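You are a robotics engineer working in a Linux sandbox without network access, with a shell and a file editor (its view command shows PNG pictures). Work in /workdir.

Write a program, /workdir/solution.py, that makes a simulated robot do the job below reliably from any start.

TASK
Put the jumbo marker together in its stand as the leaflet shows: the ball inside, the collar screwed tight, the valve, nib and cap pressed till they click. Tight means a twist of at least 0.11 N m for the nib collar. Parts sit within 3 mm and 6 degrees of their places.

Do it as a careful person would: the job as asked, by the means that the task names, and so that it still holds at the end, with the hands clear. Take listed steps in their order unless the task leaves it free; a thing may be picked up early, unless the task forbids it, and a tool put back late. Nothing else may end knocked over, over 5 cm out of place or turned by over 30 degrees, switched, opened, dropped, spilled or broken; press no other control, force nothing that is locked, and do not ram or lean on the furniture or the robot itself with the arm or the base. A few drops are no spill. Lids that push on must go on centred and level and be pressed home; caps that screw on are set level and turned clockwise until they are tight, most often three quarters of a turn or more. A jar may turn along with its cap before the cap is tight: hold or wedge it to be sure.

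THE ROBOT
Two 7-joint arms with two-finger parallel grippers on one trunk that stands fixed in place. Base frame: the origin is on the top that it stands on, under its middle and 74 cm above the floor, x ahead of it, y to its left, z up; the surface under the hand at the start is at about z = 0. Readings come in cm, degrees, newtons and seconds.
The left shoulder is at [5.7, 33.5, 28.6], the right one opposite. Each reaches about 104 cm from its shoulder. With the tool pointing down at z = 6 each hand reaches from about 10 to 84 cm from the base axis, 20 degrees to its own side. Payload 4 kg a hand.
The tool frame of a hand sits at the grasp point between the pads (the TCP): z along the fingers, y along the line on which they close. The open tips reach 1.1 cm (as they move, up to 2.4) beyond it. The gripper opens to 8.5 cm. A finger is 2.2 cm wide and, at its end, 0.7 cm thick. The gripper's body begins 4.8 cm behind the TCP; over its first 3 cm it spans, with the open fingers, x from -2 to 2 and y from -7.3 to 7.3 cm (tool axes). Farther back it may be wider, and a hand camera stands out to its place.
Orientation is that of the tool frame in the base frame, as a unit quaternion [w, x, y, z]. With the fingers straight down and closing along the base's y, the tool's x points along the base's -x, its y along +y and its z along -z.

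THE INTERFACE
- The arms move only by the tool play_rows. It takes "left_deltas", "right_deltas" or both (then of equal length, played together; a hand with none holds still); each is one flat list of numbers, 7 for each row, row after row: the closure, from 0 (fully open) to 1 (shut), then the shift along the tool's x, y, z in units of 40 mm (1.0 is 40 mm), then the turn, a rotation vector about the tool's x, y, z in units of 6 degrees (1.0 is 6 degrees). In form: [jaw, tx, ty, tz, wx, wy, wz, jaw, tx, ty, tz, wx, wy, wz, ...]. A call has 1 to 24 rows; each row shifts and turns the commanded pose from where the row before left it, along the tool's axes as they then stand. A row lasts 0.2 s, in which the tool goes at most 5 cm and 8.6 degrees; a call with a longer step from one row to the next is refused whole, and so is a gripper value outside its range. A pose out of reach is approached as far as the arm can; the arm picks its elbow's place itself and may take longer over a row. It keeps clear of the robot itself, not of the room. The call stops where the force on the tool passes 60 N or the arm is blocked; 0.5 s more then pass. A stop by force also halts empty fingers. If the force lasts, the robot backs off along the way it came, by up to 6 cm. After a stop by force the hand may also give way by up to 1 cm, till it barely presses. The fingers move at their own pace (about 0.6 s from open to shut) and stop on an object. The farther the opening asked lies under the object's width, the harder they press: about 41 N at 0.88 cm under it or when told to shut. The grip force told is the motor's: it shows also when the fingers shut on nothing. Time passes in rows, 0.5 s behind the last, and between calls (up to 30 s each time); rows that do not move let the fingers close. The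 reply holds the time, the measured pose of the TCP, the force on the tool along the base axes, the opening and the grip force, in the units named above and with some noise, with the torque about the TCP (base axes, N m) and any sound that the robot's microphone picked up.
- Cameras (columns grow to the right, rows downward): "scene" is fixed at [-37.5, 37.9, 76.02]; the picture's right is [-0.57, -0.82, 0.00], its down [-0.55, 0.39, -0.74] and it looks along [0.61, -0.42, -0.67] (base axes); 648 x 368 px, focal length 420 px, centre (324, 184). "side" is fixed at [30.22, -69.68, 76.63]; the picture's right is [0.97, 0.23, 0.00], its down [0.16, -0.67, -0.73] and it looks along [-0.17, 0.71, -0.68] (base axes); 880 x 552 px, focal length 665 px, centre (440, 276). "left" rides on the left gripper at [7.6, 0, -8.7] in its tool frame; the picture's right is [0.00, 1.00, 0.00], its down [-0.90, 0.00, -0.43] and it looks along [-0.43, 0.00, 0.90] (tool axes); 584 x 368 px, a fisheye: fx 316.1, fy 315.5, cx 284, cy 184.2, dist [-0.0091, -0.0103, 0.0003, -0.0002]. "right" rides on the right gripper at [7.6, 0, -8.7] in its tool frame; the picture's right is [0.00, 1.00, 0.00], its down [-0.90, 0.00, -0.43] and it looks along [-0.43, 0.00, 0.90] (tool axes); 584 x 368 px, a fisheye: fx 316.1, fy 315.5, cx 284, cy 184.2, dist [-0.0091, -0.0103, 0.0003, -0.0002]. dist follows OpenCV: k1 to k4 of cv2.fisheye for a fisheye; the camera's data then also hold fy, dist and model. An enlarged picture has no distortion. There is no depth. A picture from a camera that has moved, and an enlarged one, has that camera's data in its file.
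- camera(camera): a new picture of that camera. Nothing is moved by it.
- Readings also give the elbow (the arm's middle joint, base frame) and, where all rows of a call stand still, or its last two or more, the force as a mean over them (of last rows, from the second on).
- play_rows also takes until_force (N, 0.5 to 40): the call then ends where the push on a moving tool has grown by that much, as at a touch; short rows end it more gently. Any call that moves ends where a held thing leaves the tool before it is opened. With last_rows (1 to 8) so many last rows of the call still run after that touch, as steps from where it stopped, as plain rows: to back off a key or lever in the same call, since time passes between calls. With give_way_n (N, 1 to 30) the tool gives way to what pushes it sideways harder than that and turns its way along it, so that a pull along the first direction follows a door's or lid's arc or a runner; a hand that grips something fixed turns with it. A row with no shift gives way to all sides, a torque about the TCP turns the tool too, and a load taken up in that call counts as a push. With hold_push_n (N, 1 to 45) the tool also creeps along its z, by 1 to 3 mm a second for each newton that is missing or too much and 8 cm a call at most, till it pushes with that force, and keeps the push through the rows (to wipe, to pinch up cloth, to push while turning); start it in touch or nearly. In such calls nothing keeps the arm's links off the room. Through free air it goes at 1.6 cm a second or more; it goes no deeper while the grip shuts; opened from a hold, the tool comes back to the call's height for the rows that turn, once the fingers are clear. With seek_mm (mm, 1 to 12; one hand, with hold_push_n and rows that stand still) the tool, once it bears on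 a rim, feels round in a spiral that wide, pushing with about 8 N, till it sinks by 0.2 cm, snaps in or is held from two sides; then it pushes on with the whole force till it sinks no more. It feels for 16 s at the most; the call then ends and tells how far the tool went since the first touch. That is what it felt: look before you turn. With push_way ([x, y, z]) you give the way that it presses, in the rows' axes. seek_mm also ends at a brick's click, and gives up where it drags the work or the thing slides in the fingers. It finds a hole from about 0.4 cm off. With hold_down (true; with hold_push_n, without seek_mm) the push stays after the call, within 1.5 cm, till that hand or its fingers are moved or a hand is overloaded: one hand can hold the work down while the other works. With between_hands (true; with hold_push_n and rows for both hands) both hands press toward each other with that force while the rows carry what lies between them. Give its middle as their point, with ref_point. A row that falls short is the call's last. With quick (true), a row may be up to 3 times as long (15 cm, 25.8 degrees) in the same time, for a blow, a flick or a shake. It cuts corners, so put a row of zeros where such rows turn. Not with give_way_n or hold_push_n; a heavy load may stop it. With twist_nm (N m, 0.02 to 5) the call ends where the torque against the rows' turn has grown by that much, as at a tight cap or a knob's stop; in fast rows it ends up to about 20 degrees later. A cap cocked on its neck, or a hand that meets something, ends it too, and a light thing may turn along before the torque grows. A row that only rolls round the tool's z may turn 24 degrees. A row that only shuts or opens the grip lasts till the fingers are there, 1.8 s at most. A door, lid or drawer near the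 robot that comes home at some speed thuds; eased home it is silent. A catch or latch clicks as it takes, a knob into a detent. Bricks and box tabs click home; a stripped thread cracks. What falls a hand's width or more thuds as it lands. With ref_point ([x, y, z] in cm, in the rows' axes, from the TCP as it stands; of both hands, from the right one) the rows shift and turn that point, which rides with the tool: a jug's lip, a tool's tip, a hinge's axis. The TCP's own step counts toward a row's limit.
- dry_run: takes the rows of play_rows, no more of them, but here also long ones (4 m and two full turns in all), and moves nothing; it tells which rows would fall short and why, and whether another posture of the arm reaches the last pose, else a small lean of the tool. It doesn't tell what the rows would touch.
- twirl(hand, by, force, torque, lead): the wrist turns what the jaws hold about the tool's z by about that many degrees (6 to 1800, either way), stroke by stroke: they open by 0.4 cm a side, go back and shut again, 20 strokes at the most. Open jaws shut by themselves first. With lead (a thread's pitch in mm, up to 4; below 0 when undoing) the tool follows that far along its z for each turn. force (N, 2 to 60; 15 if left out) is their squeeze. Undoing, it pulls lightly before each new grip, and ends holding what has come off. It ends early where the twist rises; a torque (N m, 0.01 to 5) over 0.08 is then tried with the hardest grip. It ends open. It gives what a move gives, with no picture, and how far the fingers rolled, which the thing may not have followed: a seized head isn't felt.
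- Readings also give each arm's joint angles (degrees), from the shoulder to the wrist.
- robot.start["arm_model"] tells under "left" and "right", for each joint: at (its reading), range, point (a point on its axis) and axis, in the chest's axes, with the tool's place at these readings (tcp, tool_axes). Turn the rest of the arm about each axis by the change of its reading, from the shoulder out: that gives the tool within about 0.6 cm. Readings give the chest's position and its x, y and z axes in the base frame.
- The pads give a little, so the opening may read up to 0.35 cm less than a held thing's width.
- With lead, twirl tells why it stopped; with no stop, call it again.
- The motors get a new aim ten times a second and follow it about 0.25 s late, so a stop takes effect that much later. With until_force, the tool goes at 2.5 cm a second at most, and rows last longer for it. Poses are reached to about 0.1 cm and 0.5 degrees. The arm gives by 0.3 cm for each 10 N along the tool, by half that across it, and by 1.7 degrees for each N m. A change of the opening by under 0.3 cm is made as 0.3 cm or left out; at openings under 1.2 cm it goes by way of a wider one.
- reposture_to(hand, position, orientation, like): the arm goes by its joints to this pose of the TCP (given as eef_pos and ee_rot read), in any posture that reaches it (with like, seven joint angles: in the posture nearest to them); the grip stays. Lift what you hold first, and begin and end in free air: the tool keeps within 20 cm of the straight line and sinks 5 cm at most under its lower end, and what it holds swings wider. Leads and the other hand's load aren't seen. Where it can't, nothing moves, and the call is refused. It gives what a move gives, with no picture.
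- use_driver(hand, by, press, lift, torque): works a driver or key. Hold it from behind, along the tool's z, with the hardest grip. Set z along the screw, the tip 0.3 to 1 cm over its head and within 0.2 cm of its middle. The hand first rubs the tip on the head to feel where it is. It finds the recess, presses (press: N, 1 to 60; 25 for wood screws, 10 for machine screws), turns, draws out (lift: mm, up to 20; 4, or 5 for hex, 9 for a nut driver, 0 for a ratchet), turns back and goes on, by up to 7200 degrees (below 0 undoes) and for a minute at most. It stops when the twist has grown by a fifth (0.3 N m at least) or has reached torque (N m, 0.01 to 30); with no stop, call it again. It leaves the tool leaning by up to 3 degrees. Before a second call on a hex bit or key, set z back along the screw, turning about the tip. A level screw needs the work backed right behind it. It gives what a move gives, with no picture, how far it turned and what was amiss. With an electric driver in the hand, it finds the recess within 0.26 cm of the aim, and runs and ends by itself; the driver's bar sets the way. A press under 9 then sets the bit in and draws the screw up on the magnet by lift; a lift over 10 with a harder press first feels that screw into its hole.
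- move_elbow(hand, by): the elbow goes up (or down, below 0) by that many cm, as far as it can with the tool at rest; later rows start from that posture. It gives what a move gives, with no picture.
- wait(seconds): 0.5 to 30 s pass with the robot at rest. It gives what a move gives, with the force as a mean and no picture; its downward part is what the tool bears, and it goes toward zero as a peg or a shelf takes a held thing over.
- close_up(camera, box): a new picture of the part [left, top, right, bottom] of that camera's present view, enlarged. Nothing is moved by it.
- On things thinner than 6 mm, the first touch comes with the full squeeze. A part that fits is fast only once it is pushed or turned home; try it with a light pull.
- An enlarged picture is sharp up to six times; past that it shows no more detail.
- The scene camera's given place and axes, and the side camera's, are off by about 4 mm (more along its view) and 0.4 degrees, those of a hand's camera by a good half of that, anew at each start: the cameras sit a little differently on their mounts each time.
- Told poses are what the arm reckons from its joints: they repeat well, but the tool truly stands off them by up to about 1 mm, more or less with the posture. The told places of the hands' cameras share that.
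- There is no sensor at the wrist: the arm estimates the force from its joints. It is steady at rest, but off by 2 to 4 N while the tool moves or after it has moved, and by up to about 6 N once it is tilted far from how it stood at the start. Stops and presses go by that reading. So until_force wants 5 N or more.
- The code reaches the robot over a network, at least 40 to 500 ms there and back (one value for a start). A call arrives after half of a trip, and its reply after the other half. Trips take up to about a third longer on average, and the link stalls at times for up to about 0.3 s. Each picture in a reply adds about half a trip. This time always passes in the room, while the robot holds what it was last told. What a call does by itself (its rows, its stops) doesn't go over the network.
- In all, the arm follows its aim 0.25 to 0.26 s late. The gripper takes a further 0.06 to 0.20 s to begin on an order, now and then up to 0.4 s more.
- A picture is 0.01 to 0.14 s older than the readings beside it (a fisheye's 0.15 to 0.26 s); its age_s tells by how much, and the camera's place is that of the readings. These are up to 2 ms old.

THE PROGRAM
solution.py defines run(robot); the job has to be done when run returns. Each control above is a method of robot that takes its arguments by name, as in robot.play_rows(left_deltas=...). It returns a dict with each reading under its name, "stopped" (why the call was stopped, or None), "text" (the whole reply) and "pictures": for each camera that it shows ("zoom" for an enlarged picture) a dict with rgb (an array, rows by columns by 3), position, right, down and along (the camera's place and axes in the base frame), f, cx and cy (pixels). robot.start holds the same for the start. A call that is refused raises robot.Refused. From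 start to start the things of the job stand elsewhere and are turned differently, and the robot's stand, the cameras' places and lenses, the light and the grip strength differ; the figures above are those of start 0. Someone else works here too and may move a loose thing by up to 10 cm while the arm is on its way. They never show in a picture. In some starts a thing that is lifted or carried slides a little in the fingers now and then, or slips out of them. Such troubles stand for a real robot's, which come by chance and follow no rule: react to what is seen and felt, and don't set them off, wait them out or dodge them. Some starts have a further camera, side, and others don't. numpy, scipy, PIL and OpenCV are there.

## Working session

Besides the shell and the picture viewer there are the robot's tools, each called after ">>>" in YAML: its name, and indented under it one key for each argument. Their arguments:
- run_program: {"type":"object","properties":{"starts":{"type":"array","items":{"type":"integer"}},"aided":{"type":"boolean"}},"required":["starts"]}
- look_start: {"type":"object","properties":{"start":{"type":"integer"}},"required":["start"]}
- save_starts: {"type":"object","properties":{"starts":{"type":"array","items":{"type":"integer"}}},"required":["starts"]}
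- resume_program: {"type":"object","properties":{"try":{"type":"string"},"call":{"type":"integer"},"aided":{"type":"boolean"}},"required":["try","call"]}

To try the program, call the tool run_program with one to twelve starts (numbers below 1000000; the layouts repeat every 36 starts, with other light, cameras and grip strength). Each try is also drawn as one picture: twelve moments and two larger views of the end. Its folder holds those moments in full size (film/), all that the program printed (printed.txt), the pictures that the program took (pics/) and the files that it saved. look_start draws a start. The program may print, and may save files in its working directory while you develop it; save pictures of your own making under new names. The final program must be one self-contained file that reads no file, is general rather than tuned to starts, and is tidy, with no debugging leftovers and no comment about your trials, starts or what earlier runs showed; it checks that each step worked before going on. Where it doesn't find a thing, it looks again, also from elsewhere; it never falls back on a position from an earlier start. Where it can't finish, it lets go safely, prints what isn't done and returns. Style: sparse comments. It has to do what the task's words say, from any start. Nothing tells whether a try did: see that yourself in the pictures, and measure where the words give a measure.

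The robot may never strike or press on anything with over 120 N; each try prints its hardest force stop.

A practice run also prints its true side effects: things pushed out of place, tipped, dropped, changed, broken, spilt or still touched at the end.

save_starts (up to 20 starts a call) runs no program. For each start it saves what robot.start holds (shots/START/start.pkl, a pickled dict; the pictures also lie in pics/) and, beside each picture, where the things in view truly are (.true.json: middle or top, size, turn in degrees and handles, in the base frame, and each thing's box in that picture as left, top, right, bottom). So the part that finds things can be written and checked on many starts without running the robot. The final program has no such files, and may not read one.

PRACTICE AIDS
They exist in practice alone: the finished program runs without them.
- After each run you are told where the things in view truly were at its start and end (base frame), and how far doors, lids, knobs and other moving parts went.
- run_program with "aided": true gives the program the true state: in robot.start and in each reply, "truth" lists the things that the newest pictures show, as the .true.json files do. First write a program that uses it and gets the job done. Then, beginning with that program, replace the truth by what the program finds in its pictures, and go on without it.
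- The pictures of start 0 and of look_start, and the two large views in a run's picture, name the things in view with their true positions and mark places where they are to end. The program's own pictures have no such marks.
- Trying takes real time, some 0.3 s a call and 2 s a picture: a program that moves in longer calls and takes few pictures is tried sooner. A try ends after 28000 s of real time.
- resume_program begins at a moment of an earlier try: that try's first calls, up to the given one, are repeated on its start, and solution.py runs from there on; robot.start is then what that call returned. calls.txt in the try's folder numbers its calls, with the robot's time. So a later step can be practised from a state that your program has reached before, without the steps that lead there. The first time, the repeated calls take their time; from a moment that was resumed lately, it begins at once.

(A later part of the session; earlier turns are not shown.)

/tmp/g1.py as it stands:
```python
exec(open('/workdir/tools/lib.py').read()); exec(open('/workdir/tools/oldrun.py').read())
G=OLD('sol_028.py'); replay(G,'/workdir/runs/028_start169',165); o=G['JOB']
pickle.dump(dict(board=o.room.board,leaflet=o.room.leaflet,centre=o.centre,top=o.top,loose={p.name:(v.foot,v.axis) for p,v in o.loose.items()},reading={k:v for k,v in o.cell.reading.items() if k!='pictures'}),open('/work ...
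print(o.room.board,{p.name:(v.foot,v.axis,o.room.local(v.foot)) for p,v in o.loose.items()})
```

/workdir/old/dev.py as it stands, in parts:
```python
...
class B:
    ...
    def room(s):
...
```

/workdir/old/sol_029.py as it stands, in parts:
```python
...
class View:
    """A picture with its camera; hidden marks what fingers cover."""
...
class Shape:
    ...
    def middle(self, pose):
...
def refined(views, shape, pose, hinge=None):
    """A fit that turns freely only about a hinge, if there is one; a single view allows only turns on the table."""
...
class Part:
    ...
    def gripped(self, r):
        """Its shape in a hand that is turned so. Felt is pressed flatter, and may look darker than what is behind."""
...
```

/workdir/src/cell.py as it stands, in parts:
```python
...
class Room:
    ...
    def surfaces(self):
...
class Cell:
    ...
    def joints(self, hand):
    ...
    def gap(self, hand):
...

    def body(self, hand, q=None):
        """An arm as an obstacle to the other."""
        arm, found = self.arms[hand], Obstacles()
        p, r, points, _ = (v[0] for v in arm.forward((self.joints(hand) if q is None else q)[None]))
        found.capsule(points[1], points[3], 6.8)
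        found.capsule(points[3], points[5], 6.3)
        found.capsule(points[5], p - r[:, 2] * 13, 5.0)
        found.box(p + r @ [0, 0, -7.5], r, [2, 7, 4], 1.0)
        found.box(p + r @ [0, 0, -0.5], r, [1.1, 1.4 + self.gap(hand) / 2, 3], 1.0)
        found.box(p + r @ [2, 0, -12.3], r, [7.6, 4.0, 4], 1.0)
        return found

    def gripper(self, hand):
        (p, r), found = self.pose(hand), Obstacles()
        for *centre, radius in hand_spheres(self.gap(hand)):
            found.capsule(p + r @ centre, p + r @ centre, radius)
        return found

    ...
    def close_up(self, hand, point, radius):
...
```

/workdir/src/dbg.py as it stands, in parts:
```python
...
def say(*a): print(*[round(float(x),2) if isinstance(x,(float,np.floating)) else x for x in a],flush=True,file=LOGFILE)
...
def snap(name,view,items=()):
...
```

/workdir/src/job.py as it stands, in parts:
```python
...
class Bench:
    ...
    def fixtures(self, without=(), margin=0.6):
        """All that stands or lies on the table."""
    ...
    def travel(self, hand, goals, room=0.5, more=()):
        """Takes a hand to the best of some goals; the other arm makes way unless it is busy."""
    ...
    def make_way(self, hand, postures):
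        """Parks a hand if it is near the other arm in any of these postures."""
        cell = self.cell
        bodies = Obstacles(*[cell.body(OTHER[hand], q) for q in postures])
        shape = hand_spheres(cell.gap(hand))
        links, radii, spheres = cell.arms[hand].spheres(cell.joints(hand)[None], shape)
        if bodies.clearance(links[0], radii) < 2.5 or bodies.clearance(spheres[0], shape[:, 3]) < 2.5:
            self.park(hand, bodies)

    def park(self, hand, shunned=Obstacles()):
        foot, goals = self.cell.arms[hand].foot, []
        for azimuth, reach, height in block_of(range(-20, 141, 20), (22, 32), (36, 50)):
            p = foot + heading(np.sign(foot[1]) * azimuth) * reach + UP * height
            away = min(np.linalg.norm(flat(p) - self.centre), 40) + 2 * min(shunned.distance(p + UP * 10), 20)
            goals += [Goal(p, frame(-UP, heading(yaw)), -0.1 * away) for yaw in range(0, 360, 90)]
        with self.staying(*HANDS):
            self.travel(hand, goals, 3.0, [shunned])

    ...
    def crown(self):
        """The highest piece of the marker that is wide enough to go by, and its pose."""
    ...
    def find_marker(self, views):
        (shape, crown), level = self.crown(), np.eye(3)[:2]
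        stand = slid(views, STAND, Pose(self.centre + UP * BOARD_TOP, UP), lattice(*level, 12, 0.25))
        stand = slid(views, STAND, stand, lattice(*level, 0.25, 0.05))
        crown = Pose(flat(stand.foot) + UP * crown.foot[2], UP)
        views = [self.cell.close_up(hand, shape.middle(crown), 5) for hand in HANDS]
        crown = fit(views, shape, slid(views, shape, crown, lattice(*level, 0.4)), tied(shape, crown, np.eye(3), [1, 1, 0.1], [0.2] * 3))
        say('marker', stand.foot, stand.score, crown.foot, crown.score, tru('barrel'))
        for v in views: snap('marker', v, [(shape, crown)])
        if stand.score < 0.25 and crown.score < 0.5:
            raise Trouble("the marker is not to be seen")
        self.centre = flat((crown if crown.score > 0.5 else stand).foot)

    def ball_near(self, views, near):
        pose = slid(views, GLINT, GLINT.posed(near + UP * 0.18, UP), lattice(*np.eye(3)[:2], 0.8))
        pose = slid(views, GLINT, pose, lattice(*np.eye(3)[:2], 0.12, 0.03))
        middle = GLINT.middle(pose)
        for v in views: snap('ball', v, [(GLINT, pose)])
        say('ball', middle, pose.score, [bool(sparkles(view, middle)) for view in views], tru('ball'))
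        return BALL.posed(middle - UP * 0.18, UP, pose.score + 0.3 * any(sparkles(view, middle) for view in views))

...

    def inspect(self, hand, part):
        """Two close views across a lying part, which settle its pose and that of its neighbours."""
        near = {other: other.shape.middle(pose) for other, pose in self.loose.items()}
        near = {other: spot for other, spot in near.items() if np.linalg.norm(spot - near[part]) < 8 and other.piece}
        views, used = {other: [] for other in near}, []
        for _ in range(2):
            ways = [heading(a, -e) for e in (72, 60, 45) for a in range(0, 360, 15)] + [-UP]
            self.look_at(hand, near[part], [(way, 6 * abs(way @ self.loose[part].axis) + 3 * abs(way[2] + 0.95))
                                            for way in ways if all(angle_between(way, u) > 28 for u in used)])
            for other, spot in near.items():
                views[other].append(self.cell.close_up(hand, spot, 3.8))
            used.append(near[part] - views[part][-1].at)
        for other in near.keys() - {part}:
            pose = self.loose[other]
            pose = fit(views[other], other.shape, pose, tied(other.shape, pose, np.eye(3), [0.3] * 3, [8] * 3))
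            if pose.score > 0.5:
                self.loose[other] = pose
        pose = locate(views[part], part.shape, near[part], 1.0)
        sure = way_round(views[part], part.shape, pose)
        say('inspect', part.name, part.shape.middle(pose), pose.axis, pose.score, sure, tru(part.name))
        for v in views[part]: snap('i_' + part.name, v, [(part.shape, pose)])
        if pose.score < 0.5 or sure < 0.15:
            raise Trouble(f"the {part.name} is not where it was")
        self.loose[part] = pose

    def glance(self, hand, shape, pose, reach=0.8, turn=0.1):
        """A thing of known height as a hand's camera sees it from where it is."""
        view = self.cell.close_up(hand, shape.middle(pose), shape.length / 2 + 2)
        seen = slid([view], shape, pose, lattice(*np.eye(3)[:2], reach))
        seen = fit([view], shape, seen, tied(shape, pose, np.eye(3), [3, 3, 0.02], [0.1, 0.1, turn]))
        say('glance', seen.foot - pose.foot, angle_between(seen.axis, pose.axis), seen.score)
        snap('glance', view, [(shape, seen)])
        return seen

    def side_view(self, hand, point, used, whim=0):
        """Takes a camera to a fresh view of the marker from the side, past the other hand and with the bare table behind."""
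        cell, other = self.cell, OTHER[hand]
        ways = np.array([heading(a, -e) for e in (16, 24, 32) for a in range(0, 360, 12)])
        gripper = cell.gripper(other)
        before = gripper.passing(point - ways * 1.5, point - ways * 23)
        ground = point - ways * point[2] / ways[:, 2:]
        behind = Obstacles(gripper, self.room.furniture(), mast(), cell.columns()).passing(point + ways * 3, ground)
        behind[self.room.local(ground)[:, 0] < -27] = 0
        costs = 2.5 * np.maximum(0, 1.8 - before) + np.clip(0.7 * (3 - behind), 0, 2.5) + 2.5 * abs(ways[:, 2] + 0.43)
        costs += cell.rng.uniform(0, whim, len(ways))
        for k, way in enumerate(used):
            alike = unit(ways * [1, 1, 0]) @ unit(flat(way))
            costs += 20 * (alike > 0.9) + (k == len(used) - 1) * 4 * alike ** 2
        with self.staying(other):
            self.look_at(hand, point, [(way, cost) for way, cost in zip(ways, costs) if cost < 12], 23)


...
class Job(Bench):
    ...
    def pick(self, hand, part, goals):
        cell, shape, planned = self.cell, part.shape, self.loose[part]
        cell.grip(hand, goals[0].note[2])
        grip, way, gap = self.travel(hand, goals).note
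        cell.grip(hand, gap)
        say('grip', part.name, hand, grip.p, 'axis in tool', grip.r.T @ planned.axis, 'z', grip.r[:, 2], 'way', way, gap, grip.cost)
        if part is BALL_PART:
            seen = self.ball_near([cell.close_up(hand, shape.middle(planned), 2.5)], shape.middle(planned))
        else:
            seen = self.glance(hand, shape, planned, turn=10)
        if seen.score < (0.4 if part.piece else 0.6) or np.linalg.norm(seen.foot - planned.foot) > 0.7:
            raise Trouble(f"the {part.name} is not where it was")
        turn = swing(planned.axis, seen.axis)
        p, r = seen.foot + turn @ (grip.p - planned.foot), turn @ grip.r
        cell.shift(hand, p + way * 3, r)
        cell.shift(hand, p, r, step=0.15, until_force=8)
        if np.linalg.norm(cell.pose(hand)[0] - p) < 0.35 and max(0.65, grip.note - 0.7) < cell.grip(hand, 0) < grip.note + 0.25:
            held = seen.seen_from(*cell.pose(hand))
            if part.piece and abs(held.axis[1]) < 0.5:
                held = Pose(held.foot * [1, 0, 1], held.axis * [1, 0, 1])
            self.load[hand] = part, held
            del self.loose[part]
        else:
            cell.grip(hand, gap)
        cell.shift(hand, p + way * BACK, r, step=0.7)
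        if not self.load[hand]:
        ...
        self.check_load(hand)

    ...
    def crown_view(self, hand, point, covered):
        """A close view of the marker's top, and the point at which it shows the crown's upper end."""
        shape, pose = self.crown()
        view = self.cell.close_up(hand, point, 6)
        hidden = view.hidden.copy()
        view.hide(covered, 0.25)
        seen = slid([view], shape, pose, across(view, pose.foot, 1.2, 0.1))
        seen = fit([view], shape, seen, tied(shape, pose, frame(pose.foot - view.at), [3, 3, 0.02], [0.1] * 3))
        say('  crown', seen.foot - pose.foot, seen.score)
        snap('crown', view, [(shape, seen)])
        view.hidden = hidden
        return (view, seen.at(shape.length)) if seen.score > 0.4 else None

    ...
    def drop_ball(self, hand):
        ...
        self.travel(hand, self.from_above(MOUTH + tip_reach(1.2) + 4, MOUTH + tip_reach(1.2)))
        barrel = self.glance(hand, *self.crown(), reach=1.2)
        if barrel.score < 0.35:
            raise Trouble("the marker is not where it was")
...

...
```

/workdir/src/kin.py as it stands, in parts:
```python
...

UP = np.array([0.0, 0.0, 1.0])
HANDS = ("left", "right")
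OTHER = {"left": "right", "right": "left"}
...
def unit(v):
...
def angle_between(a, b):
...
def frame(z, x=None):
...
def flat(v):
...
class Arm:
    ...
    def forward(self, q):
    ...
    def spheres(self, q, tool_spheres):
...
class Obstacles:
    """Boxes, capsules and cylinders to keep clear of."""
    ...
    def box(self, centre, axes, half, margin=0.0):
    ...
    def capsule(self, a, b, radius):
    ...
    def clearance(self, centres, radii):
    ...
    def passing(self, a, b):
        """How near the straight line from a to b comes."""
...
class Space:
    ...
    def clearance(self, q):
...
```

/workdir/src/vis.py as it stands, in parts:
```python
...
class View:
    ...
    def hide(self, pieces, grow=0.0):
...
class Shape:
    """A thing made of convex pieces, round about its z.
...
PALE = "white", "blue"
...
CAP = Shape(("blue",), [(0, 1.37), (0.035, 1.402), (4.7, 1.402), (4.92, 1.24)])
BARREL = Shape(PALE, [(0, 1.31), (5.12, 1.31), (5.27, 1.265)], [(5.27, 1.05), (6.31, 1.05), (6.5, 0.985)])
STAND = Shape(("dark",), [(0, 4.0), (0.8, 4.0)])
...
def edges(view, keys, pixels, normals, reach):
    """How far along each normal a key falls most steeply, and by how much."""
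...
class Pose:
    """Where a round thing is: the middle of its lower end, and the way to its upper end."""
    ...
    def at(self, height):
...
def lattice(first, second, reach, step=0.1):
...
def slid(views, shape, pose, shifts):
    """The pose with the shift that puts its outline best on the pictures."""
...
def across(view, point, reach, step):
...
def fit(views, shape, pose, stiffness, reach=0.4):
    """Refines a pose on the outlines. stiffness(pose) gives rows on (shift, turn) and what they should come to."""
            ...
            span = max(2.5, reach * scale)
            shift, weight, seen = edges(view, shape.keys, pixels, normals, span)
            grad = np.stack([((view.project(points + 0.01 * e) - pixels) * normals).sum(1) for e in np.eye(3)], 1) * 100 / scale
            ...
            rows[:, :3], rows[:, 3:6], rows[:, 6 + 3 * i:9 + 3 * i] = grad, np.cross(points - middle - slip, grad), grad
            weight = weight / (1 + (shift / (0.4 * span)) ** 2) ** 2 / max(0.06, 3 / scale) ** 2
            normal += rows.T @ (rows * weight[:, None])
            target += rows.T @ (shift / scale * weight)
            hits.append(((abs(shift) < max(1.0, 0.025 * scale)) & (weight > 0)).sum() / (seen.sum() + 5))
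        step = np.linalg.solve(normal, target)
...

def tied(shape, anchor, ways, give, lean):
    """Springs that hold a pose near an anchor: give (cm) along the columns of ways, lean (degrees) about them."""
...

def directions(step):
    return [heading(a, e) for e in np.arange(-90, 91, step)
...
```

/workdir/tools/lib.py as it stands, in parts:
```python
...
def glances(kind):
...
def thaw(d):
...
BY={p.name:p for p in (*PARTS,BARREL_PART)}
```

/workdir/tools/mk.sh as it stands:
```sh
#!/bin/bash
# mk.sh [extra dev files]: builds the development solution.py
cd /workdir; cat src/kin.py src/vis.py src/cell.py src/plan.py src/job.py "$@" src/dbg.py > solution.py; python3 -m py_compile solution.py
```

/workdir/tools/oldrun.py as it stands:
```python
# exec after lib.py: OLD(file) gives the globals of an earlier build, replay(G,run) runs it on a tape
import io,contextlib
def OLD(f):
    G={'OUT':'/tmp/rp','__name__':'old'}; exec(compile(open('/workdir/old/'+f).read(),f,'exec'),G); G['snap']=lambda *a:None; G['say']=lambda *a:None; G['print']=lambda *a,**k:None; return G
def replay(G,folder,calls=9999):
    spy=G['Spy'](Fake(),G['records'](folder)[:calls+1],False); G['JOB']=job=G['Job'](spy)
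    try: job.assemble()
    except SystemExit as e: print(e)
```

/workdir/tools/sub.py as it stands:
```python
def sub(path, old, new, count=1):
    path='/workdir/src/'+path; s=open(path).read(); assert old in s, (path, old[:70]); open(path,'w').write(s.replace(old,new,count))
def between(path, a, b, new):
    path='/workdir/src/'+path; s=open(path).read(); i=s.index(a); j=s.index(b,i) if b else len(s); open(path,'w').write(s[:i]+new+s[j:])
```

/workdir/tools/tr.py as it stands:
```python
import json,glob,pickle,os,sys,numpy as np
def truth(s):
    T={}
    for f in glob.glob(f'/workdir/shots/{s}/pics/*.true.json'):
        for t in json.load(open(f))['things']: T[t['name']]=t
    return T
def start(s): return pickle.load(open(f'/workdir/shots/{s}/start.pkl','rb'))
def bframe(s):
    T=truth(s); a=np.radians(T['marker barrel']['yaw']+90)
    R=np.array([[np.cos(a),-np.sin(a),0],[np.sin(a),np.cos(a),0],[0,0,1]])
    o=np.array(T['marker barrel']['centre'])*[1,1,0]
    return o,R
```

View /tmp/a.png

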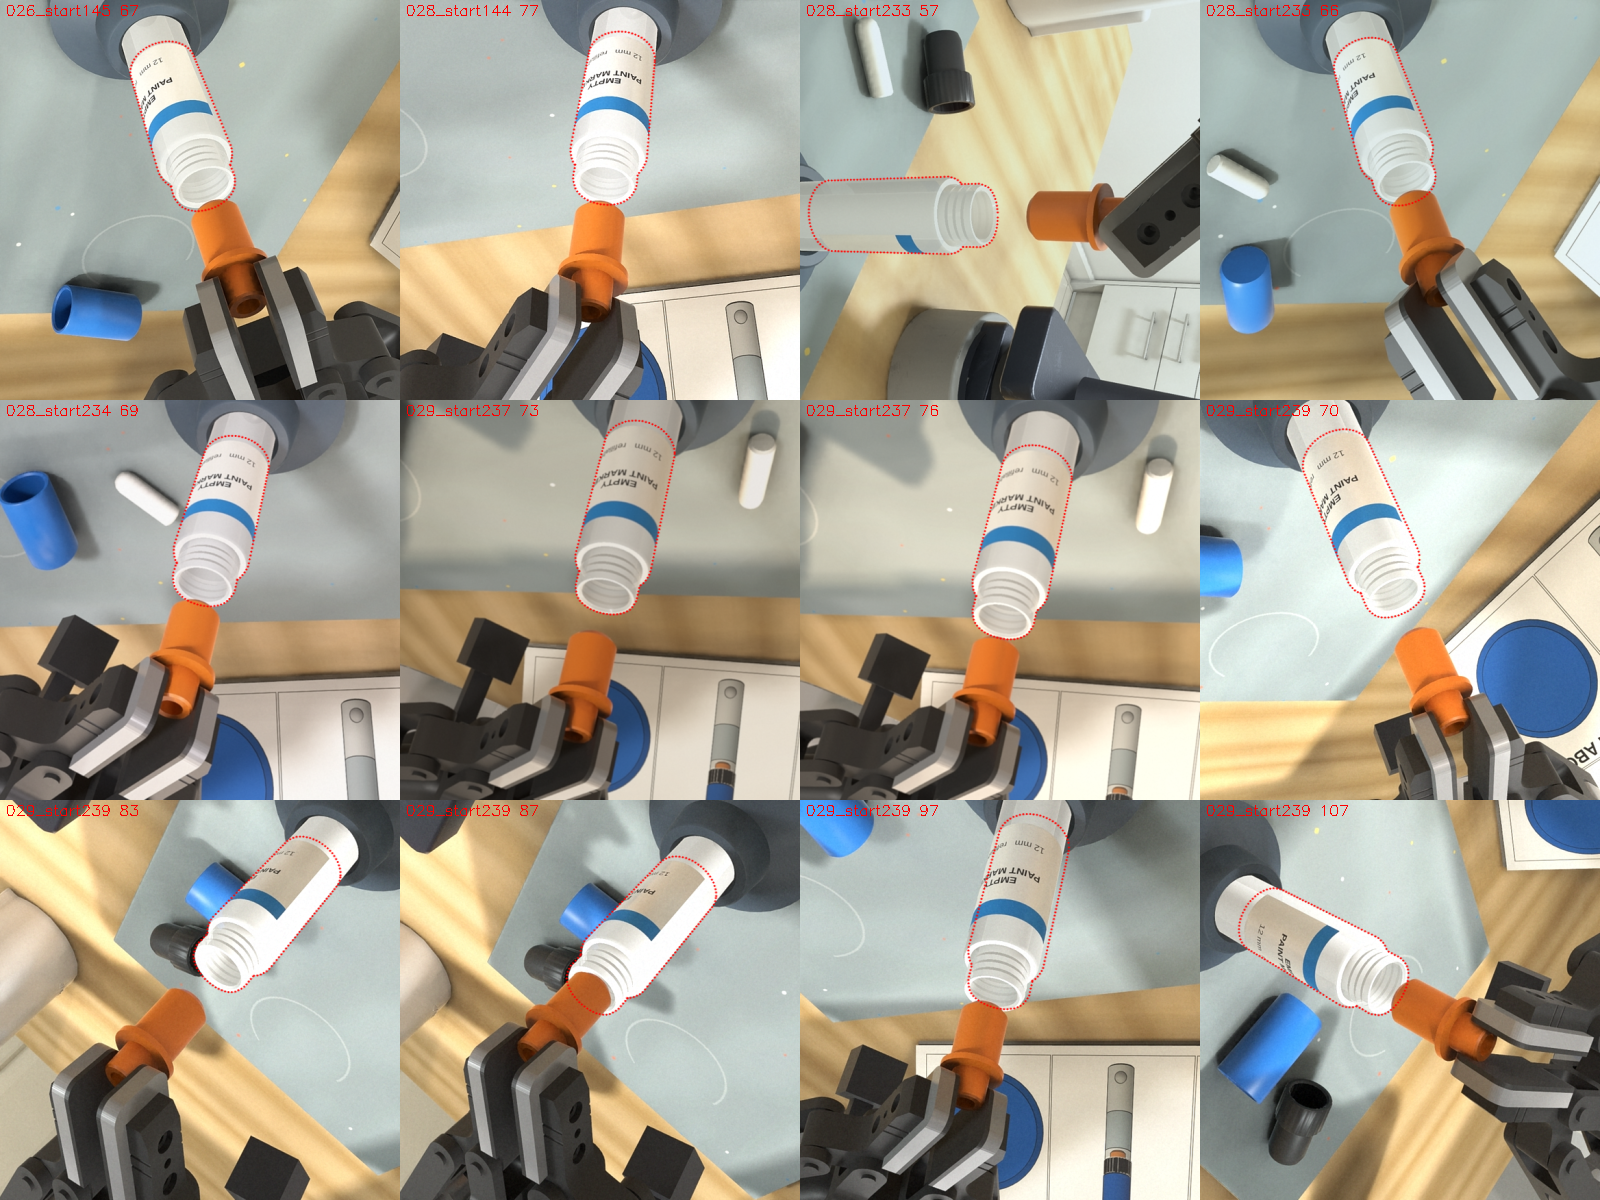

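```bash
cd /workdir && cat > /tmp/e2.py <<'EOF'
exec(open('/workdir/tools/lib.py').read())
C=[c for c in glances('crown') if c['part']=='barrel' or c['run']=='026_start153']; print(len(C))
for keys in (PALE,PALE+('wood',),PALE+('wood','dark')):
  rows=[]; print(keys)
  for c in C:
    part=BY[c['part']]; shape=Shape(keys,*BARREL.profiles) if c['part']=='barrel' else part.showing
    off=np.linalg.norm((c['centre']-c['true'])[:2])
    pose=Pose(c['centre']+UP*part.seat,UP)
    view=thaw(c['view']); view.hide(c['covered'],0.25); ways=frame(pose.foot-view.at,UP)
    s=slid([view],shape,pose,lattice(0.4*ways[:,0],ways[:,1],1.2))
    f=fit([view],shape,s,tied(shape,pose,ways,[3,3,0.02],[0.1]*3),0.16)
    e=(f.at(shape.length)-(flat(c['true'])+UP*(part.seat+shape.length)))@frame(f.at(shape.length)-view.at,UP)
    res=[e[0],e[1],s.score,f.score]
    if off<1: rows.append(res)
    if np.hypot(*e[:2])>0.3 or f.score<0.5 or s.score<0.3: print(' ',c['run'],c['call'],c['by'],c['part'],'off %.2f'%off,np.array(res))
  print(np.percentile(np.array(rows),[0,2,5,50,95,98,100],axis=0))
EOF
python3 /tmp/e2.py
```

```text
158
('white', 'blue')
  026_start145 67 lined_up barrel off 0.08 [0.22 0.03 0.64 0.4 ]
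  026_start145 78 lined_up barrel off 0.17 [0.23 0.01 0.62 0.42]
  026_start153 274 sight collar off 3.84 [ 1.46 -0.17  0.08  0.39]
  026_start153 277 sight collar off 3.84 [ 1.07 -4.27  0.02  0.27]
  026_start153 281 sight collar off 3.84 [ 1.9  -0.02  0.15  0.33]
  026_start153 290 sight collar off 3.84 [-0.54  4.1   0.02  0.33]
  028_start233 66 lined_up barrel off 0.05 [0.06 0.01 0.56 0.48]
  028_start234 69 lined_up barrel off 0.10 [ 0.11 -0.07  0.64  0.49]
  029_start237 76 lined_up barrel off 0.03 [-0.02 -0.01  0.39  0.41]
  029_start237 94 lined_up barrel off 0.02 [-0.   -0.    0.38  0.43]
  029_start237 109 lined_up barrel off 0.02 [0.   0.02 0.38 0.4 ]
  029_start237 172 lined_up barrel off 0.01 [0.01 0.   0.38 0.38]
  029_start239 70 sight barrel off 0.07 [ 0.18 -0.96  0.19  0.29]
  029_start239 97 sight barrel off 0.59 [-0.02 -0.07  0.32  0.45]
  029_start239 111 lined_up barrel off 0.52 [-0.96  0.04  0.44  0.43]
  029_start247 67 sight barrel off 0.24 [-0.18 -0.25  0.79  0.83]
  029_start247 70 lined_up barrel off 0.20 [-0.19 -0.27  0.73  0.83]
[[-0.96 -0.96  0.19  0.29]
 [-0.12 -0.22  0.33  0.4 ]
 [-0.11 -0.16  0.38  0.45]
 [-0.01 -0.01  0.65  0.81]
 [ 0.12  0.1   0.82  0.92]
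 [ 0.18  0.12  0.86  0.94]
 [ 0.25  0.14  0.87  0.97]]
('white', 'blue', 'wood')
  026_start145 67 lined_up barrel off 0.08 [0.22 0.03 0.64 0.4 ]
  026_start145 78 lined_up barrel off 0.17 [0.23 0.01 0.62 0.42]
  026_start153 274 sight collar off 3.84 [ 1.46 -0.17  0.08  0.39]
  026_start153 277 sight collar off 3.84 [ 1.07 -4.27  0.02  0.27]
  026_start153 281 sight collar off 3.84 [ 1.9  -0.02  0.15  0.33]
  026_start153 290 sight collar off 3.84 [-0.54  4.1   0.02  0.33]
  028_start233 66 lined_up barrel off 0.05 [0.06 0.01 0.57 0.48]
  029_start239 70 sight barrel off 0.07 [ 0.05 -0.1   0.28  0.57]
  029_start247 67 sight barrel off 0.24 [-0.18 -0.25  0.79  0.85]
  029_start247 70 lined_up barrel off 0.20 [-0.19 -0.27  0.74  0.85]
[[-0.19 -0.27  0.28  0.4 ]
 [-0.12 -0.19  0.44  0.51]
 [-0.1  -0.14  0.48  0.54]
 [ 0.   -0.01  0.67  0.82]
 [ 0.11  0.1   0.82  0.93]
 [ 0.16  0.12  0.86  0.94]
 [ 0.25  0.14  0.87  0.97]]
('white', 'blue', 'wood', 'dark')
  026_start145 67 lined_up barrel off 0.08 [0.23 0.03 0.64 0.41]
  026_start145 78 lined_up barrel off 0.17 [0.23 0.01 0.62 0.42]
  026_start153 274 sight collar off 3.84 [ 1.46 -0.17  0.08  0.39]
  026_start153 277 sight collar off 3.84 [ 1.07 -4.27  0.02  0.27]
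  026_start153 281 sight collar off 3.84 [ 1.9  -0.02  0.15  0.33]
  026_start153 290 sight collar off 3.84 [-0.54  4.1   0.02  0.33]
  028_start233 66 lined_up barrel off 0.05 [0.06 0.01 0.57 0.48]
  029_start247 67 sight barrel off 0.24 [-0.18 -0.25  0.79  0.86]
  029_start247 70 lined_up barrel off 0.20 [-0.19 -0.27  0.74  0.85]
[[-0.21 -0.27  0.3   0.41]
 [-0.12 -0.19  0.46  0.5 ]
 [-0.11 -0.14  0.5   0.59]
 [-0.   -0.01  0.67  0.82]
 [ 0.11  0.1   0.82  0.92]
 [ 0.16  0.12  0.86  0.94]
 [ 0.25  0.14  0.87  0.97]]
```

```bash
cd /workdir && cat > /tmp/s.py <<'EOF'
exec(open('/workdir/tools/sub.py').read())
sub('vis.py','''            shift, weight, seen = edges(view, shape.keys, pixels, normals, span)''','''            shift, strength, seen = edges(view, shape.keys, pixels, normals, span)''')
sub('vis.py','''            weight = weight / (1 +''','''            weight = strength / (1 +''')
sub('vis.py','''            hits.append(((abs(shift) < max(1.0, 0.025 * scale)) & (weight > 0)).sum() / (seen.sum() + 5))''',
'''            hits.append(np.minimum(strength / 0.25, 1)[abs(shift) < max(1.0, 0.025 * scale)].sum() / (seen.sum() + 5))''')
sub('vis.py','BARREL = Shape(PALE, ','BARREL = Shape(PALE + ("wood",), ')
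sub('job.py','''        seen = slid([view], shape, pose, across(view, pose.foot, 1.2, 0.1))
        seen = fit([view], shape, seen, tied(shape, pose, frame(pose.foot - view.at), [3, 3, 0.02], [0.1] * 3))
''','''        ways = frame(pose.foot - view.at, UP)
        seen = slid([view], shape, pose, lattice(0.4 * ways[:, 0], ways[:, 1], 1.2))
        seen = fit([view], shape, seen, tied(shape, pose, ways, [3, 3, 0.02], [0.1, 0.1, 0.3]), 0.16)
''')
EOF
python3 /tmp/s.py; tools/mk.sh; cat > /tmp/e2.py <<'EOF'
exec(open('/workdir/tools/lib.py').read())
C=glances('crown'); print(len(C))
for lean in (0.1,0.3):
  rows=[]
  for c in C:
    part=BY[c['part']]; shape=part.showing
    off=np.linalg.norm((c['centre']-c['true'])[:2])
    pose=Pose(c['centre']+UP*part.seat,UP)
    view=thaw(c['view']); view.hide(c['covered'],0.25); ways=frame(pose.foot-view.at,UP)
    s=slid([view],shape,pose,lattice(0.4*ways[:,0],ways[:,1],1.2))
    f=fit([view],shape,s,tied(shape,pose,ways,[3,3,0.02],[0.1,0.1,lean]),0.16)
    e=(f.at(shape.length)-(flat(c['true'])+UP*(part.seat+shape.length)))@frame(f.at(shape.length)-view.at,UP)
    res=[e[0],e[1],s.score,f.score]
    if off<1: rows.append(res)
    if np.hypot(*e[:2])>0.3 or f.score<0.5 or s.score<0.3: print(' ',c['run'],c['call'],c['by'],c['part'],'off %.2f'%off,np.array(res))
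  print(np.percentile(np.array(rows),[0,2,5,50,95,98,100],axis=0))
EOF
python3 /tmp/e2.py & python3 /tmp/e1.py > /tmp/o1.txt; wait; cat /tmp/o1.txt
```

```text
507
  026_start145 67 lined_up barrel off 0.08 [0.22 0.03 0.64 0.4 ]
  026_start145 78 lined_up barrel off 0.17 [0.23 0.01 0.62 0.42]
  026_start153 274 sight collar off 3.84 [ 1.46 -0.17  0.08  0.26]
  026_start153 277 sight collar off 3.84 [ 1.07 -4.27  0.02  0.04]
  026_start153 281 sight collar off 3.84 [ 1.9  -0.02  0.15  0.08]
  026_start153 290 sight collar off 3.84 [-0.54  4.1   0.02  0.07]
  028_start226 68 lined_up barrel off 0.14 [-0.04 -0.05  0.58  0.49]
  028_start233 66 lined_up barrel off 0.05 [0.06 0.01 0.57 0.47]
  029_start237 76 lined_up barrel off 0.03 [ 0.01 -0.01  0.47  0.49]
  029_start237 94 lined_up barrel off 0.02 [ 0.02 -0.01  0.48  0.49]
  029_start237 109 lined_up barrel off 0.02 [0.04 0.01 0.48 0.48]
  029_start237 127 lined_up barrel off 0.02 [0.04 0.01 0.48 0.48]
  029_start237 156 lined_up barrel off 0.01 [0.02 0.01 0.48 0.49]
  029_start237 172 lined_up barrel off 0.01 [ 0.04 -0.    0.48  0.49]
  029_start239 70 sight barrel off 0.07 [ 0.05 -0.1   0.28  0.44]
  029_start239 97 sight barrel off 0.59 [ 0.03 -0.07  0.43  0.5 ]
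  029_start247 67 sight barrel off 0.24 [-0.18 -0.25  0.79  0.81]
  029_start247 70 lined_up barrel off 0.20 [-0.19 -0.27  0.74  0.8 ]
[[-0.19 -0.27  0.28  0.4 ]
 [-0.11 -0.18  0.48  0.49]
 [-0.08 -0.12  0.54  0.66]
 [ 0.01 -0.01  0.81  0.86]
 [ 0.12  0.1   0.87  0.96]
 [ 0.16  0.12  0.87  0.97]
 [ 0.25  0.2   0.87  0.98]]
  026_start145 67 lined_up barrel off 0.08 [0.23 0.03 0.64 0.44]
  026_start145 78 lined_up barrel off 0.17 [0.24 0.01 0.62 0.45]
  026_start153 274 sight collar off 3.84 [ 1.46 -0.17  0.08  0.26]
  026_start153 277 sight collar off 3.84 [ 1.07 -4.27  0.02  0.03]
  026_start153 281 sight collar off 3.84 [ 1.9  -0.02  0.15  0.08]
  026_start153 290 sight collar off 3.84 [-0.54  4.1   0.02  0.07]
  028_start226 68 lined_up barrel off 0.14 [-0.03 -0.05  0.58  0.46]
  029_start237 76 lined_up barrel off 0.03 [ 0.01 -0.01  0.47  0.48]
  029_start237 94 lined_up barrel off 0.02 [ 0.02 -0.01  0.48  0.49]
  029_start237 109 lined_up barrel off 0.02 [0.04 0.01 0.48 0.48]
  029_start237 127 lined_up barrel off 0.02 [0.03 0.01 0.48 0.48]
  029_start237 156 lined_up barrel off 0.01 [0.02 0.01 0.48 0.49]
  029_start237 172 lined_up barrel off 0.01 [ 0.04 -0.    0.48  0.49]
  029_start239 70 sight barrel off 0.07 [ 0.05 -0.1   0.28  0.44]
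  029_start247 67 sight barrel off 0.24 [-0.18 -0.25  0.79  0.82]
  029_start247 70 lined_up barrel off 0.20 [-0.19 -0.27  0.74  0.8 ]
[[-0.19 -0.27  0.28  0.44]
 [-0.12 -0.18  0.48  0.51]
 [-0.08 -0.12  0.54  0.67]
 [ 0.01 -0.01  0.81  0.86]
 [ 0.12  0.1   0.87  0.96]
 [ 0.16  0.12  0.87  0.97]
 [ 0.25  0.2   0.87  0.98]]
178
025_start146 113 collar off 0.11 [0.2  0.13 0.64 0.85 0.96 0.84] [0.2  0.13 0.64 0.85 0.96 0.84]
026_start153 210 cap off 7.21 [0.95 8.16 0.86 0.01 0.03 0.  ] [0.95 8.16 0.86 0.01 0.03 0.  ]
028_start172 51 valve off 0.14 [0.22 0.12 0.15 0.87 0.97 0.87] [0.22 0.12 0.15 0.87 0.97 0.87]
028_start172 190 nib off 10.16 [1.84 9.35 0.33 0.04 0.09 0.11] [1.84 9.35 0.33 0.04 0.09 0.11]
028_start234 171 nib off 8.57 [1.48 7.09 3.8  0.09 0.16 0.08] [1.48 7.09 3.8  0.09 0.16 0.08]
028_start234 251 cap off 0.12 [0.21 0.1  0.06 0.87 0.93 0.87] [0.21 0.1  0.06 0.87 0.93 0.87]
028_start235 107 collar off 0.08 [0.09 0.09 0.09 0.72 0.7  0.61] [0.09 0.09 0.09 0.72 0.7  0.61]
028_start235 227 cap off 8.99 [1.18 8.79 5.27 0.1  0.04 0.11] [1.18 8.79 5.27 0.1  0.04 0.11]
029_start169 173 nib off 0.06 [0.67 0.63 0.13 0.52 0.42 0.54] [0.06 0.08 0.23 0.77 0.93 0.74]
029_start169 203 nib off 0.06 [0.63 0.58 1.35 0.53 0.45 0.52] [0.1  0.15 0.3  0.78 0.93 0.75]
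029_start169 233 nib off 0.08 [0.75 0.67 0.32 0.53 0.41 0.54] [0.04 0.05 0.08 0.75 0.91 0.75]
029_start169 260 nib off 0.10 [0.75 0.67 0.65 0.53 0.44 0.54] [0.09 0.02 0.17 0.79 0.92 0.74]
029_start169 288 nib off 0.07 [0.76 0.7  1.79 0.53 0.41 0.52] [0.03 0.04 0.09 0.75 0.92 0.74]
029_start169 315 nib off 0.20 [0.88 0.69 1.21 0.46 0.44 0.52] [0.19 0.04 0.29 0.78 0.9  0.74]
029_start243 198 nib off 8.66 [0.69 8.16 0.26 0.03 0.06 0.03] [0.69 8.16 0.26 0.03 0.06 0.03]
029_start247 200 nib off 0.06 [0.23 0.17 0.11 0.87 0.97 0.85] [0.23 0.17 0.11 0.87 0.97 0.85]
[[0.   0.   0.   0.   0.46 0.41 0.52 0.   0.   0.   0.65 0.7  0.6 ]
 [0.01 0.01 0.02 0.01 0.74 0.75 0.71 0.01 0.02 0.01 0.78 0.85 0.75]
 [0.06 0.07 0.07 0.14 0.87 0.96 0.87 0.07 0.07 0.13 0.87 0.96 0.86]
 [0.15 0.21 0.19 0.66 0.87 0.98 0.87 0.18 0.15 0.59 0.87 0.98 0.87]
 [0.2  0.88 0.7  1.79 0.87 0.98 0.87 0.23 0.26 1.29 0.87 0.98 0.87]]
```

```bash
cd /workdir && cat > /tmp/e4.py <<'EOF'
exec(open('/workdir/tools/lib.py').read()); exec(open('/workdir/tools/oldrun.py').read())
G=OLD('sol_029.py'); rows={}
for f in sorted(glob.glob('/workdir/data/sights_*.pkl'))[int(sys.argv[1])::2]:
  for c in pickle.load(open(f,'rb')):
    part=BY[c['part']]; r,p=c['r'],c['p']; views=[]
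    for d in c['views']:
        v=View.__new__(View); v.__dict__.update(d); views.append(v)
    shape,guess=part.gripped(r),Pose(*c['guess']); pads=p+r[:,2]*1.8
    old=G['refined'](views,shape,guess,r[:,1]); new=refined(views,shape,guess,r[:,1])
    err=np.linalg.norm(shape.middle(new)-flat(c['centre'])-(c['true']-flat(c['barrel'])))
    rows.setdefault(part.name,[]).append([old.score,new.score,err])
    if new.score<0.65 or err>0.25: print(c['run'],part.name,'old %.2f new %.2f err %.2f'%(old.score,new.score,err),new.foot-guess.foot)
for k,v in rows.items(): print(k,len(v),np.percentile(np.array(v),[0,10,50,100],axis=0).T)
EOF
export OMP_NUM_THREADS=1; python3 /tmp/e4.py 0 & python3 /tmp/e4.py 1 > /tmp/o1.txt; wait; cat /tmp/o1.txt
```

```text
028_start172 nib old 0.63 new 0.38 err 1.49 [-0.05 -0.1  -0.46]
028_start172 nib old 0.57 new 0.42 err 0.43 [ 0.02  0.45 -0.48]
valve 12 [[0.88 0.9  0.95 0.96]
 [0.88 0.9  0.95 0.96]
 [0.04 0.05 0.07 0.12]]
collar 12 [[0.83 0.88 0.9  0.93]
 [0.83 0.88 0.9  0.93]
 [0.01 0.03 0.07 0.1 ]]
nib 18 [[0.57 0.65 0.84 0.92]
 [0.38 0.58 0.83 0.92]
 [0.02 0.03 0.06 1.49]]
cap 10 [[0.84 0.84 0.93 0.96]
 [0.84 0.84 0.93 0.96]
 [0.01 0.02 0.05 0.13]]
026_start155 nib old 0.63 new 0.63 err 0.08 [ 0.   -0.04 -0.13]
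valve 13 [[0.86 0.87 0.95 0.96]
 [0.86 0.87 0.95 0.96]
 [0.03 0.05 0.06 0.11]]
collar 12 [[0.69 0.82 0.9  0.94]
 [0.69 0.82 0.9  0.94]
 [0.03 0.05 0.07 0.12]]
nib 23 [[0.63 0.69 0.86 0.92]
 [0.63 0.69 0.85 0.92]
 [0.02 0.04 0.07 0.1 ]]
cap 9 [[0.77 0.8  0.89 0.96]
 [0.77 0.8  0.89 0.96]
 [0.02 0.04 0.07 0.11]]
```

```bash
cd /workdir && cat > /tmp/s.py <<'EOF'
exec(open('/workdir/tools/sub.py').read())
between('job.py','''    def glance(self, hand, shape, pose''','''    def side_view(''','')
sub('vis.py','''def directions(step):''','''def glance(view, shape, pose, reach, turn=0.1):
    """A thing of known height, found again near its pose."""
    seen = slid([view], shape, pose, lattice(*LEVEL, reach))
    seen = fit([view], shape, seen, tied(shape, pose, np.eye(3), [3, 3, 0.02], [0.1, 0.1, turn]))
    say('glance', seen.foot - pose.foot, angle_between(seen.axis, pose.axis), seen.score)
    snap('glance', view, [(shape, seen)])
    return seen


def directions(step):''')
sub('job.py','''    def inspect(self, hand, part):''','''    def view_of(self, hand, part, radius):
        """A close view of a loose part, masked where other things may cover it."""
        middle, things = part.shape.middle(self.loose[part]), Obstacles(self.room.surfaces(), self.fixtures((part,), -0.5))
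        view, points = self.cell.close_up(hand, middle, radius), middle + lattice(*LEVEL, 3.4, 0.2)
        way = unit(view.at - middle)
        view.hide(points[things.passing(points + way * 0.4, points + way * 6) < 0, None] + lattice(*LEVEL, 0.1, 0.2))
        return view

    def inspect(self, hand, part):''')
sub('job.py','''            for other, spot in near.items():
                views[other].append(self.cell.close_up(hand, spot, 3.8))''','''            for other in near:
                views[other].append(self.view_of(hand, other, 3.8))''')
sub('job.py','''self.glance(hand, shape, planned, turn=10)''','''glance(self.view_of(hand, part, shape.length / 2 + 2), shape, planned, 0.8, 10)''')
sub('job.py','''        barrel = self.glance(hand, *self.crown(), reach=1.2)
        if barrel.score < 0.35:''','''        shape, pose = self.crown()
        barrel = glance(cell.close_up(hand, shape.middle(pose), 5.2), shape, pose, 1.2)
        if barrel.score < 0.3:''')
sub('job.py','''if seen.score > 0.4 else None''','''if seen.score > 0.35 else None''')
sub('kin.py','''UP = np.array([0.0, 0.0, 1.0])
''','''LEVEL, UP = np.eye(3)[:2], np.eye(3)[2]
''')
sub('job.py','''        (shape, crown), level = self.crown(), np.eye(3)[:2]
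''','''        shape, crown = self.crown()
''')
sub('job.py','*level,','*LEVEL,',9)
sub('job.py','*np.eye(3)[:2]','*LEVEL',99)
between('cell.py','    def body(self, hand','    def gripper(','''    def body(self, hand, q=None, spare=0.0):
        """An arm as an obstacle to the other."""
        arm, found = self.arms[hand], Obstacles()
        p, r, points, _ = (v[0] for v in arm.forward((self.joints(hand) if q is None else q)[None]))
        found.capsule(points[1], points[3], 6.8 + spare)
        found.capsule(points[3], points[5], 6.3 + spare)
        found.capsule(points[5], p - r[:, 2] * 13, 5.0 + spare)
        found.box(p + r @ [0, 0, -7.5], r, [2, 7, 4], 1.0 + spare)
        found.box(p + r @ [0, 0, -0.5], r, [1.1, 1.4 + self.gap(hand) / 2, 3], 1.0 + spare)
        found.box(p + r @ [2, 0, -12.3], r, [7.6, 4.0, 4], 1.0 + spare)
        return found

''')
sub('job.py','''cell.body(OTHER[hand], q) for q in postures''','''cell.body(OTHER[hand], q, 3.0) for q in postures''')
sub('job.py','''bodies.clearance(links[0], radii) < 2.5 or bodies.clearance(spheres[0], shape[:, 3]) < 2.5''','''min(bodies.clearance(links[0], radii), bodies.clearance(spheres[0], shape[:, 3])) < 0''')
sub('job.py','''self.travel(hand, goals, 3.0, [shunned])''','''self.travel(hand, goals, 2.0, [shunned])''')
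EOF
python3 /tmp/s.py; grep -n "LEVELS" src/*.py; sed -n 105,197p src/kin.py; sed -n 295,342p src/kin.py; grep -n -B12 -A4 TROUBLE runs/029_start247/log.txt | cut -c1-200
```

```text
src/vis.py:109:LEVELS = 0.0, BOARD_TOP, BLOCK_TOP
src/vis.py:309:    over = np.vstack(shape.placed(pose.foot, pose.axis))[:, 2].min() - np.array(LEVELS)
class Arm:
    """Kinematics from the robot's arm model. Joint angles in radians, many postures at once."""

    def __init__(self, model, chest):
        self.limits = np.radians(model["range"])
        self.axes, self.points = unit(model["axis"]), np.array(model["point"]) + chest
        self.tcp, self.tool = np.array(model["tcp"]) + chest, np.array(model["tool_axes"]).T
        self.tool = Rotation.from_matrix(self.tool).as_matrix()
        p, r, points, axes = self.forward(-np.radians(model["at"])[None])
        self.tcp, self.tool, self.points, self.axes = p[0], r[0], points[0], axes[0]
        self.signs = np.sign([a[1] if i % 2 else a[2] for i, a in enumerate(self.axes)])
        self.foot = flat(self.points[0])
        self.shoulder = self.foot + UP * self.points[1, 2]
        self.upper, self.fore, self.hand = np.diff([*self.points[[1, 3, 5], 2], self.tcp[2]])

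    def forward(self, q):
        r, t = np.tile(np.eye(3), (len(q), 1, 1)), np.zeros((len(q), 3))
        points, axes = np.empty((len(q), 7, 3)), np.empty((len(q), 7, 3))
        for i in range(7):
            points[:, i], axes[:, i] = r @ self.points[i] + t, r @ self.axes[i]
            r = r @ turns(self.axes[i], q[:, i])
            t = points[:, i] - r @ self.points[i]
        return r @ self.tcp + t, r @ self.tool, points, axes

    def refine(self, q, p, r, steps=4):
        for step in range(steps + 1):
            at, rot, points, axes = self.forward(q)
            miss = np.hstack([p - at, 30 * Rotation.from_matrix(r @ rot.transpose(0, 2, 1)).as_rotvec()])
            if step == steps:
                return q, np.linalg.norm(miss, axis=1) < 0.1
            jac = np.concatenate([np.cross(axes, at[:, None] - points), 30 * axes], 2)
            q = q + (jac @ np.linalg.solve(jac.transpose(0, 2, 1) @ jac + 0.05 * np.eye(6), miss[..., None]))[..., 0]

    def postures(self, p, r):
        """Postures that reach a pose, all round the elbow's circle."""
        line = p - r[:, 2] * self.hand - self.shoulder
        d = np.linalg.norm(line)
        bend = (d * d - self.upper ** 2 - self.fore ** 2) / (2 * self.upper * self.fore)
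        if not math.cos(self.limits[3, 1]) < bend < 0.97:
            return np.empty((0, 7))
        along = (d * d + self.upper ** 2 - self.fore ** 2) / (2 * d)
        ring, swivel = frame(line, UP + [1e-3, 0, 0]), np.radians(np.arange(-84, 85, 12))[:, None]
        out = np.cos(swivel) * ring[:, 0] + np.sin(swivel) * ring[:, 1]
        upper = unit(along * ring[:, 2] + math.sqrt(self.upper ** 2 - along ** 2) * out)
        hinge = unit(np.cross(upper, line))
        first = np.stack([np.cross(hinge, upper), hinge, upper], 2)
        last = (first @ spin([0, 1, 0], math.degrees(math.acos(bend)))).transpose(0, 2, 1) @ r @ self.tool.T

        def both_ways(m):
            a = np.stack([np.arctan2(m[:, 1, 2], m[:, 0, 2]), np.arccos(np.clip(m[:, 2, 2], -1, 1)),
                          np.arctan2(m[:, 2, 1], -m[:, 2, 0])], 1)
            return a, a * [1, -1, 1] + [np.pi, 0, np.pi]

        elbow = np.full((len(swivel), 1), math.acos(bend))
        q = np.vstack([np.hstack([a, elbow, b]) for a in both_ways(first) for b in both_ways(last)])
        q = wrap(q * self.signs)
        q = q[self.slack(q) > 0]
        if len(q):
            q, reached = self.refine(q, p, r, 3)
            q = q[reached]
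        return q

    def slack(self, q):
        """Degrees left to the nearest joint limit."""
        return np.degrees(np.minimum(q - self.limits[:, 0], self.limits[:, 1] - q).min(1))

    def oddness(self, q):
        """Over 0 where the hand points up or the elbow hangs under the arm, which the robot's own planner shuns."""
        _, r, points, _ = self.forward(q)
        line, elbow = unit(points[:, 5] - points[:, 1]), points[:, 3] - points[:, 1]
        return np.maximum(r[:, 2, 2] - 0.08, -unit(elbow - line * (elbow * line).sum(1, keepdims=True))[:, 2])

    def arched(self, start, goal, lift):
        """Postures from start to goal that take the tool along an arch over the straight line."""
        t = np.linspace(0, 1, int(abs(goal - start).max() / 0.5) + 4)[1:-1, None]
        q, (a, b) = start + t * (goal - start), self.forward(np.array([start, goal]))[0]
        q, _ = self.refine(q, a + t * (b - a) + UP * lift * np.sin(np.pi * t), self.forward(q)[1], 8)
        return [*np.clip(q, self.limits[:, 0] + 0.06, self.limits[:, 1] - 0.06), goal]

    def column(self):
        found = Obstacles()
        found.capsule(self.foot, self.shoulder, 4.9)
        found.capsule(self.shoulder, self.shoulder, 7.4)
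        return found

    def spheres(self, q, tool_spheres):
        p, r, points, _ = self.forward(q)
        joints = points[:, [1, 3, 5]]
        links = [(0, 0.25, 5.3), (0, 0.42, 5.0), (0, 0.6, 5.0), (0, 0.8, 5.6), (1, 0, 7.0), (1, 0.25, 5.5),
                 (1, 0.45, 4.5), (1, 0.65, 4.2), (1, 0.82, 4.8), (1, 1, 5.8)]
        arm = np.stack([joints[:, i] * (1 - t) + joints[:, i + 1] * t for i, t, _ in links], 1)
        hand = p[:, None] + tool_spheres[:, :3] @ r.transpose(0, 2, 1)
        return arm, np.array([link[2] for link in links]), hand
    def route(self, start, goal, rng, leash, odd, refused):
        """Postures to pass through so that straight moves of the joints stay clear; None if there are none.

        The tool keeps within the leash of the straight line; the arm shuns odder postures and those that were refused.
        """
        ends, lever, line = np.array([start, goal]), np.array([1, 1, 0.8, 0.9, 0.5, 0.5, 0.2]), Obstacles()
        room, odd = self.clearance(ends) - 0.15, odd + max(0, self.arm.oddness(ends).max())
        line.capsule(*self.arm.forward(ends)[0], leash)

        def apart(a, b):
            return np.linalg.norm((a - b) * lever, axis=-1)

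        def free(a, b):
            q = np.linspace(a, b, int(abs((b - a) * lever).sum() / 0.035) + 2)
            need = np.minimum(2, (room + 3 * apart(q[:, None], ends)).min(1))
            if any(apart(q, shunned).min() < min(0.25, 0.9 * apart(start, shunned)) for shunned in refused):
                return False
            return (self.arm.oddness(q).max() < odd and line.distance(self.arm.forward(q)[0]).max() < 0
                    and all((self.clearance(q[::step]) > need[::step]).all() for step in (7, 1)))

        def shortened(path):
            short, i = [], 0
            while i < len(path) - 1:
                i = next(j for j in range(len(path) - 1, i, -1) if j == i + 1 or free(path[i], path[j]))
                short.append(path[i])
            return short

        for path in [goal], *(self.arm.arched(start, goal, lift) for lift in (4, 8, 14)):
            if all(map(free, [start, *path], path)):
                return shortened([start, *path])
        low = np.maximum(np.minimum(start, goal) - 0.9, self.arm.limits[:, 0] + 0.1)
        high = np.minimum(np.maximum(start, goal) + 0.9, self.arm.limits[:, 1] - 0.1)
        trees = [[start]], [[goal]]

        def nearest(tree, q):
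            return tree[apart(np.array([branch[-1] for branch in tree]), q).argmin()]

        for k in range(600):
            mine, theirs = trees[k % 2], trees[1 - k % 2]
            q = rng.uniform(low, high)
            branch = nearest(mine, q)
            q = branch[-1] + (q - branch[-1]) * min(1, rng.uniform(0.1, 0.9) / apart(q, branch[-1]))
            if free(branch[-1], q):
                mine.append(branch + [q])
                rest = nearest(theirs, q)
                if free(q, rest[-1]):
                    return shortened((mine[-1] + rest[::-1])[::1 - 2 * (k % 2)])
        return None
107-  #110 play l t 193.4 [19.35, -34.36, 4.15] F [-0.3, 0.3, 1.2] gap 2.16 33.4  
108-  #111 play l t 195.5 [19.36, -34.39, 8.71] F [-0.7, -1.0, -0.4] gap 2.16 33.6  
109-  route right 1 0
110-travel right [ 30.49 -53.56  36.  ] [-0. -0. -1.] [-101.   38. -109.   94.   36.   98.   84.] -4.06
111-  route left None 0
112-  route left None 0
113-  route left None 0
114-  route right 1 0
115-travel right [ 30.49 -53.56  36.  ] [-0. -0. -1.] [-101.   38. -109.   94.   36.   98.   84.] -4.28
116-  route left None 0
117-  route left None 0
118-  route left None 0
119:TROUBLE the left arm finds no way
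120-  route left 2 0
121-travel left [27.98 33.01 36.  ] [-0. -0. -1.] [ -0. -13.   0. 108.   0.  85. -90.] -6.82
122-  route right 1 0
123-travel right [ 27.07 -26.25  31.77] [-0.23 -0.04 -0.97] [ -54.   32. -106.  106.   21.   94.  133.] 1.43
```

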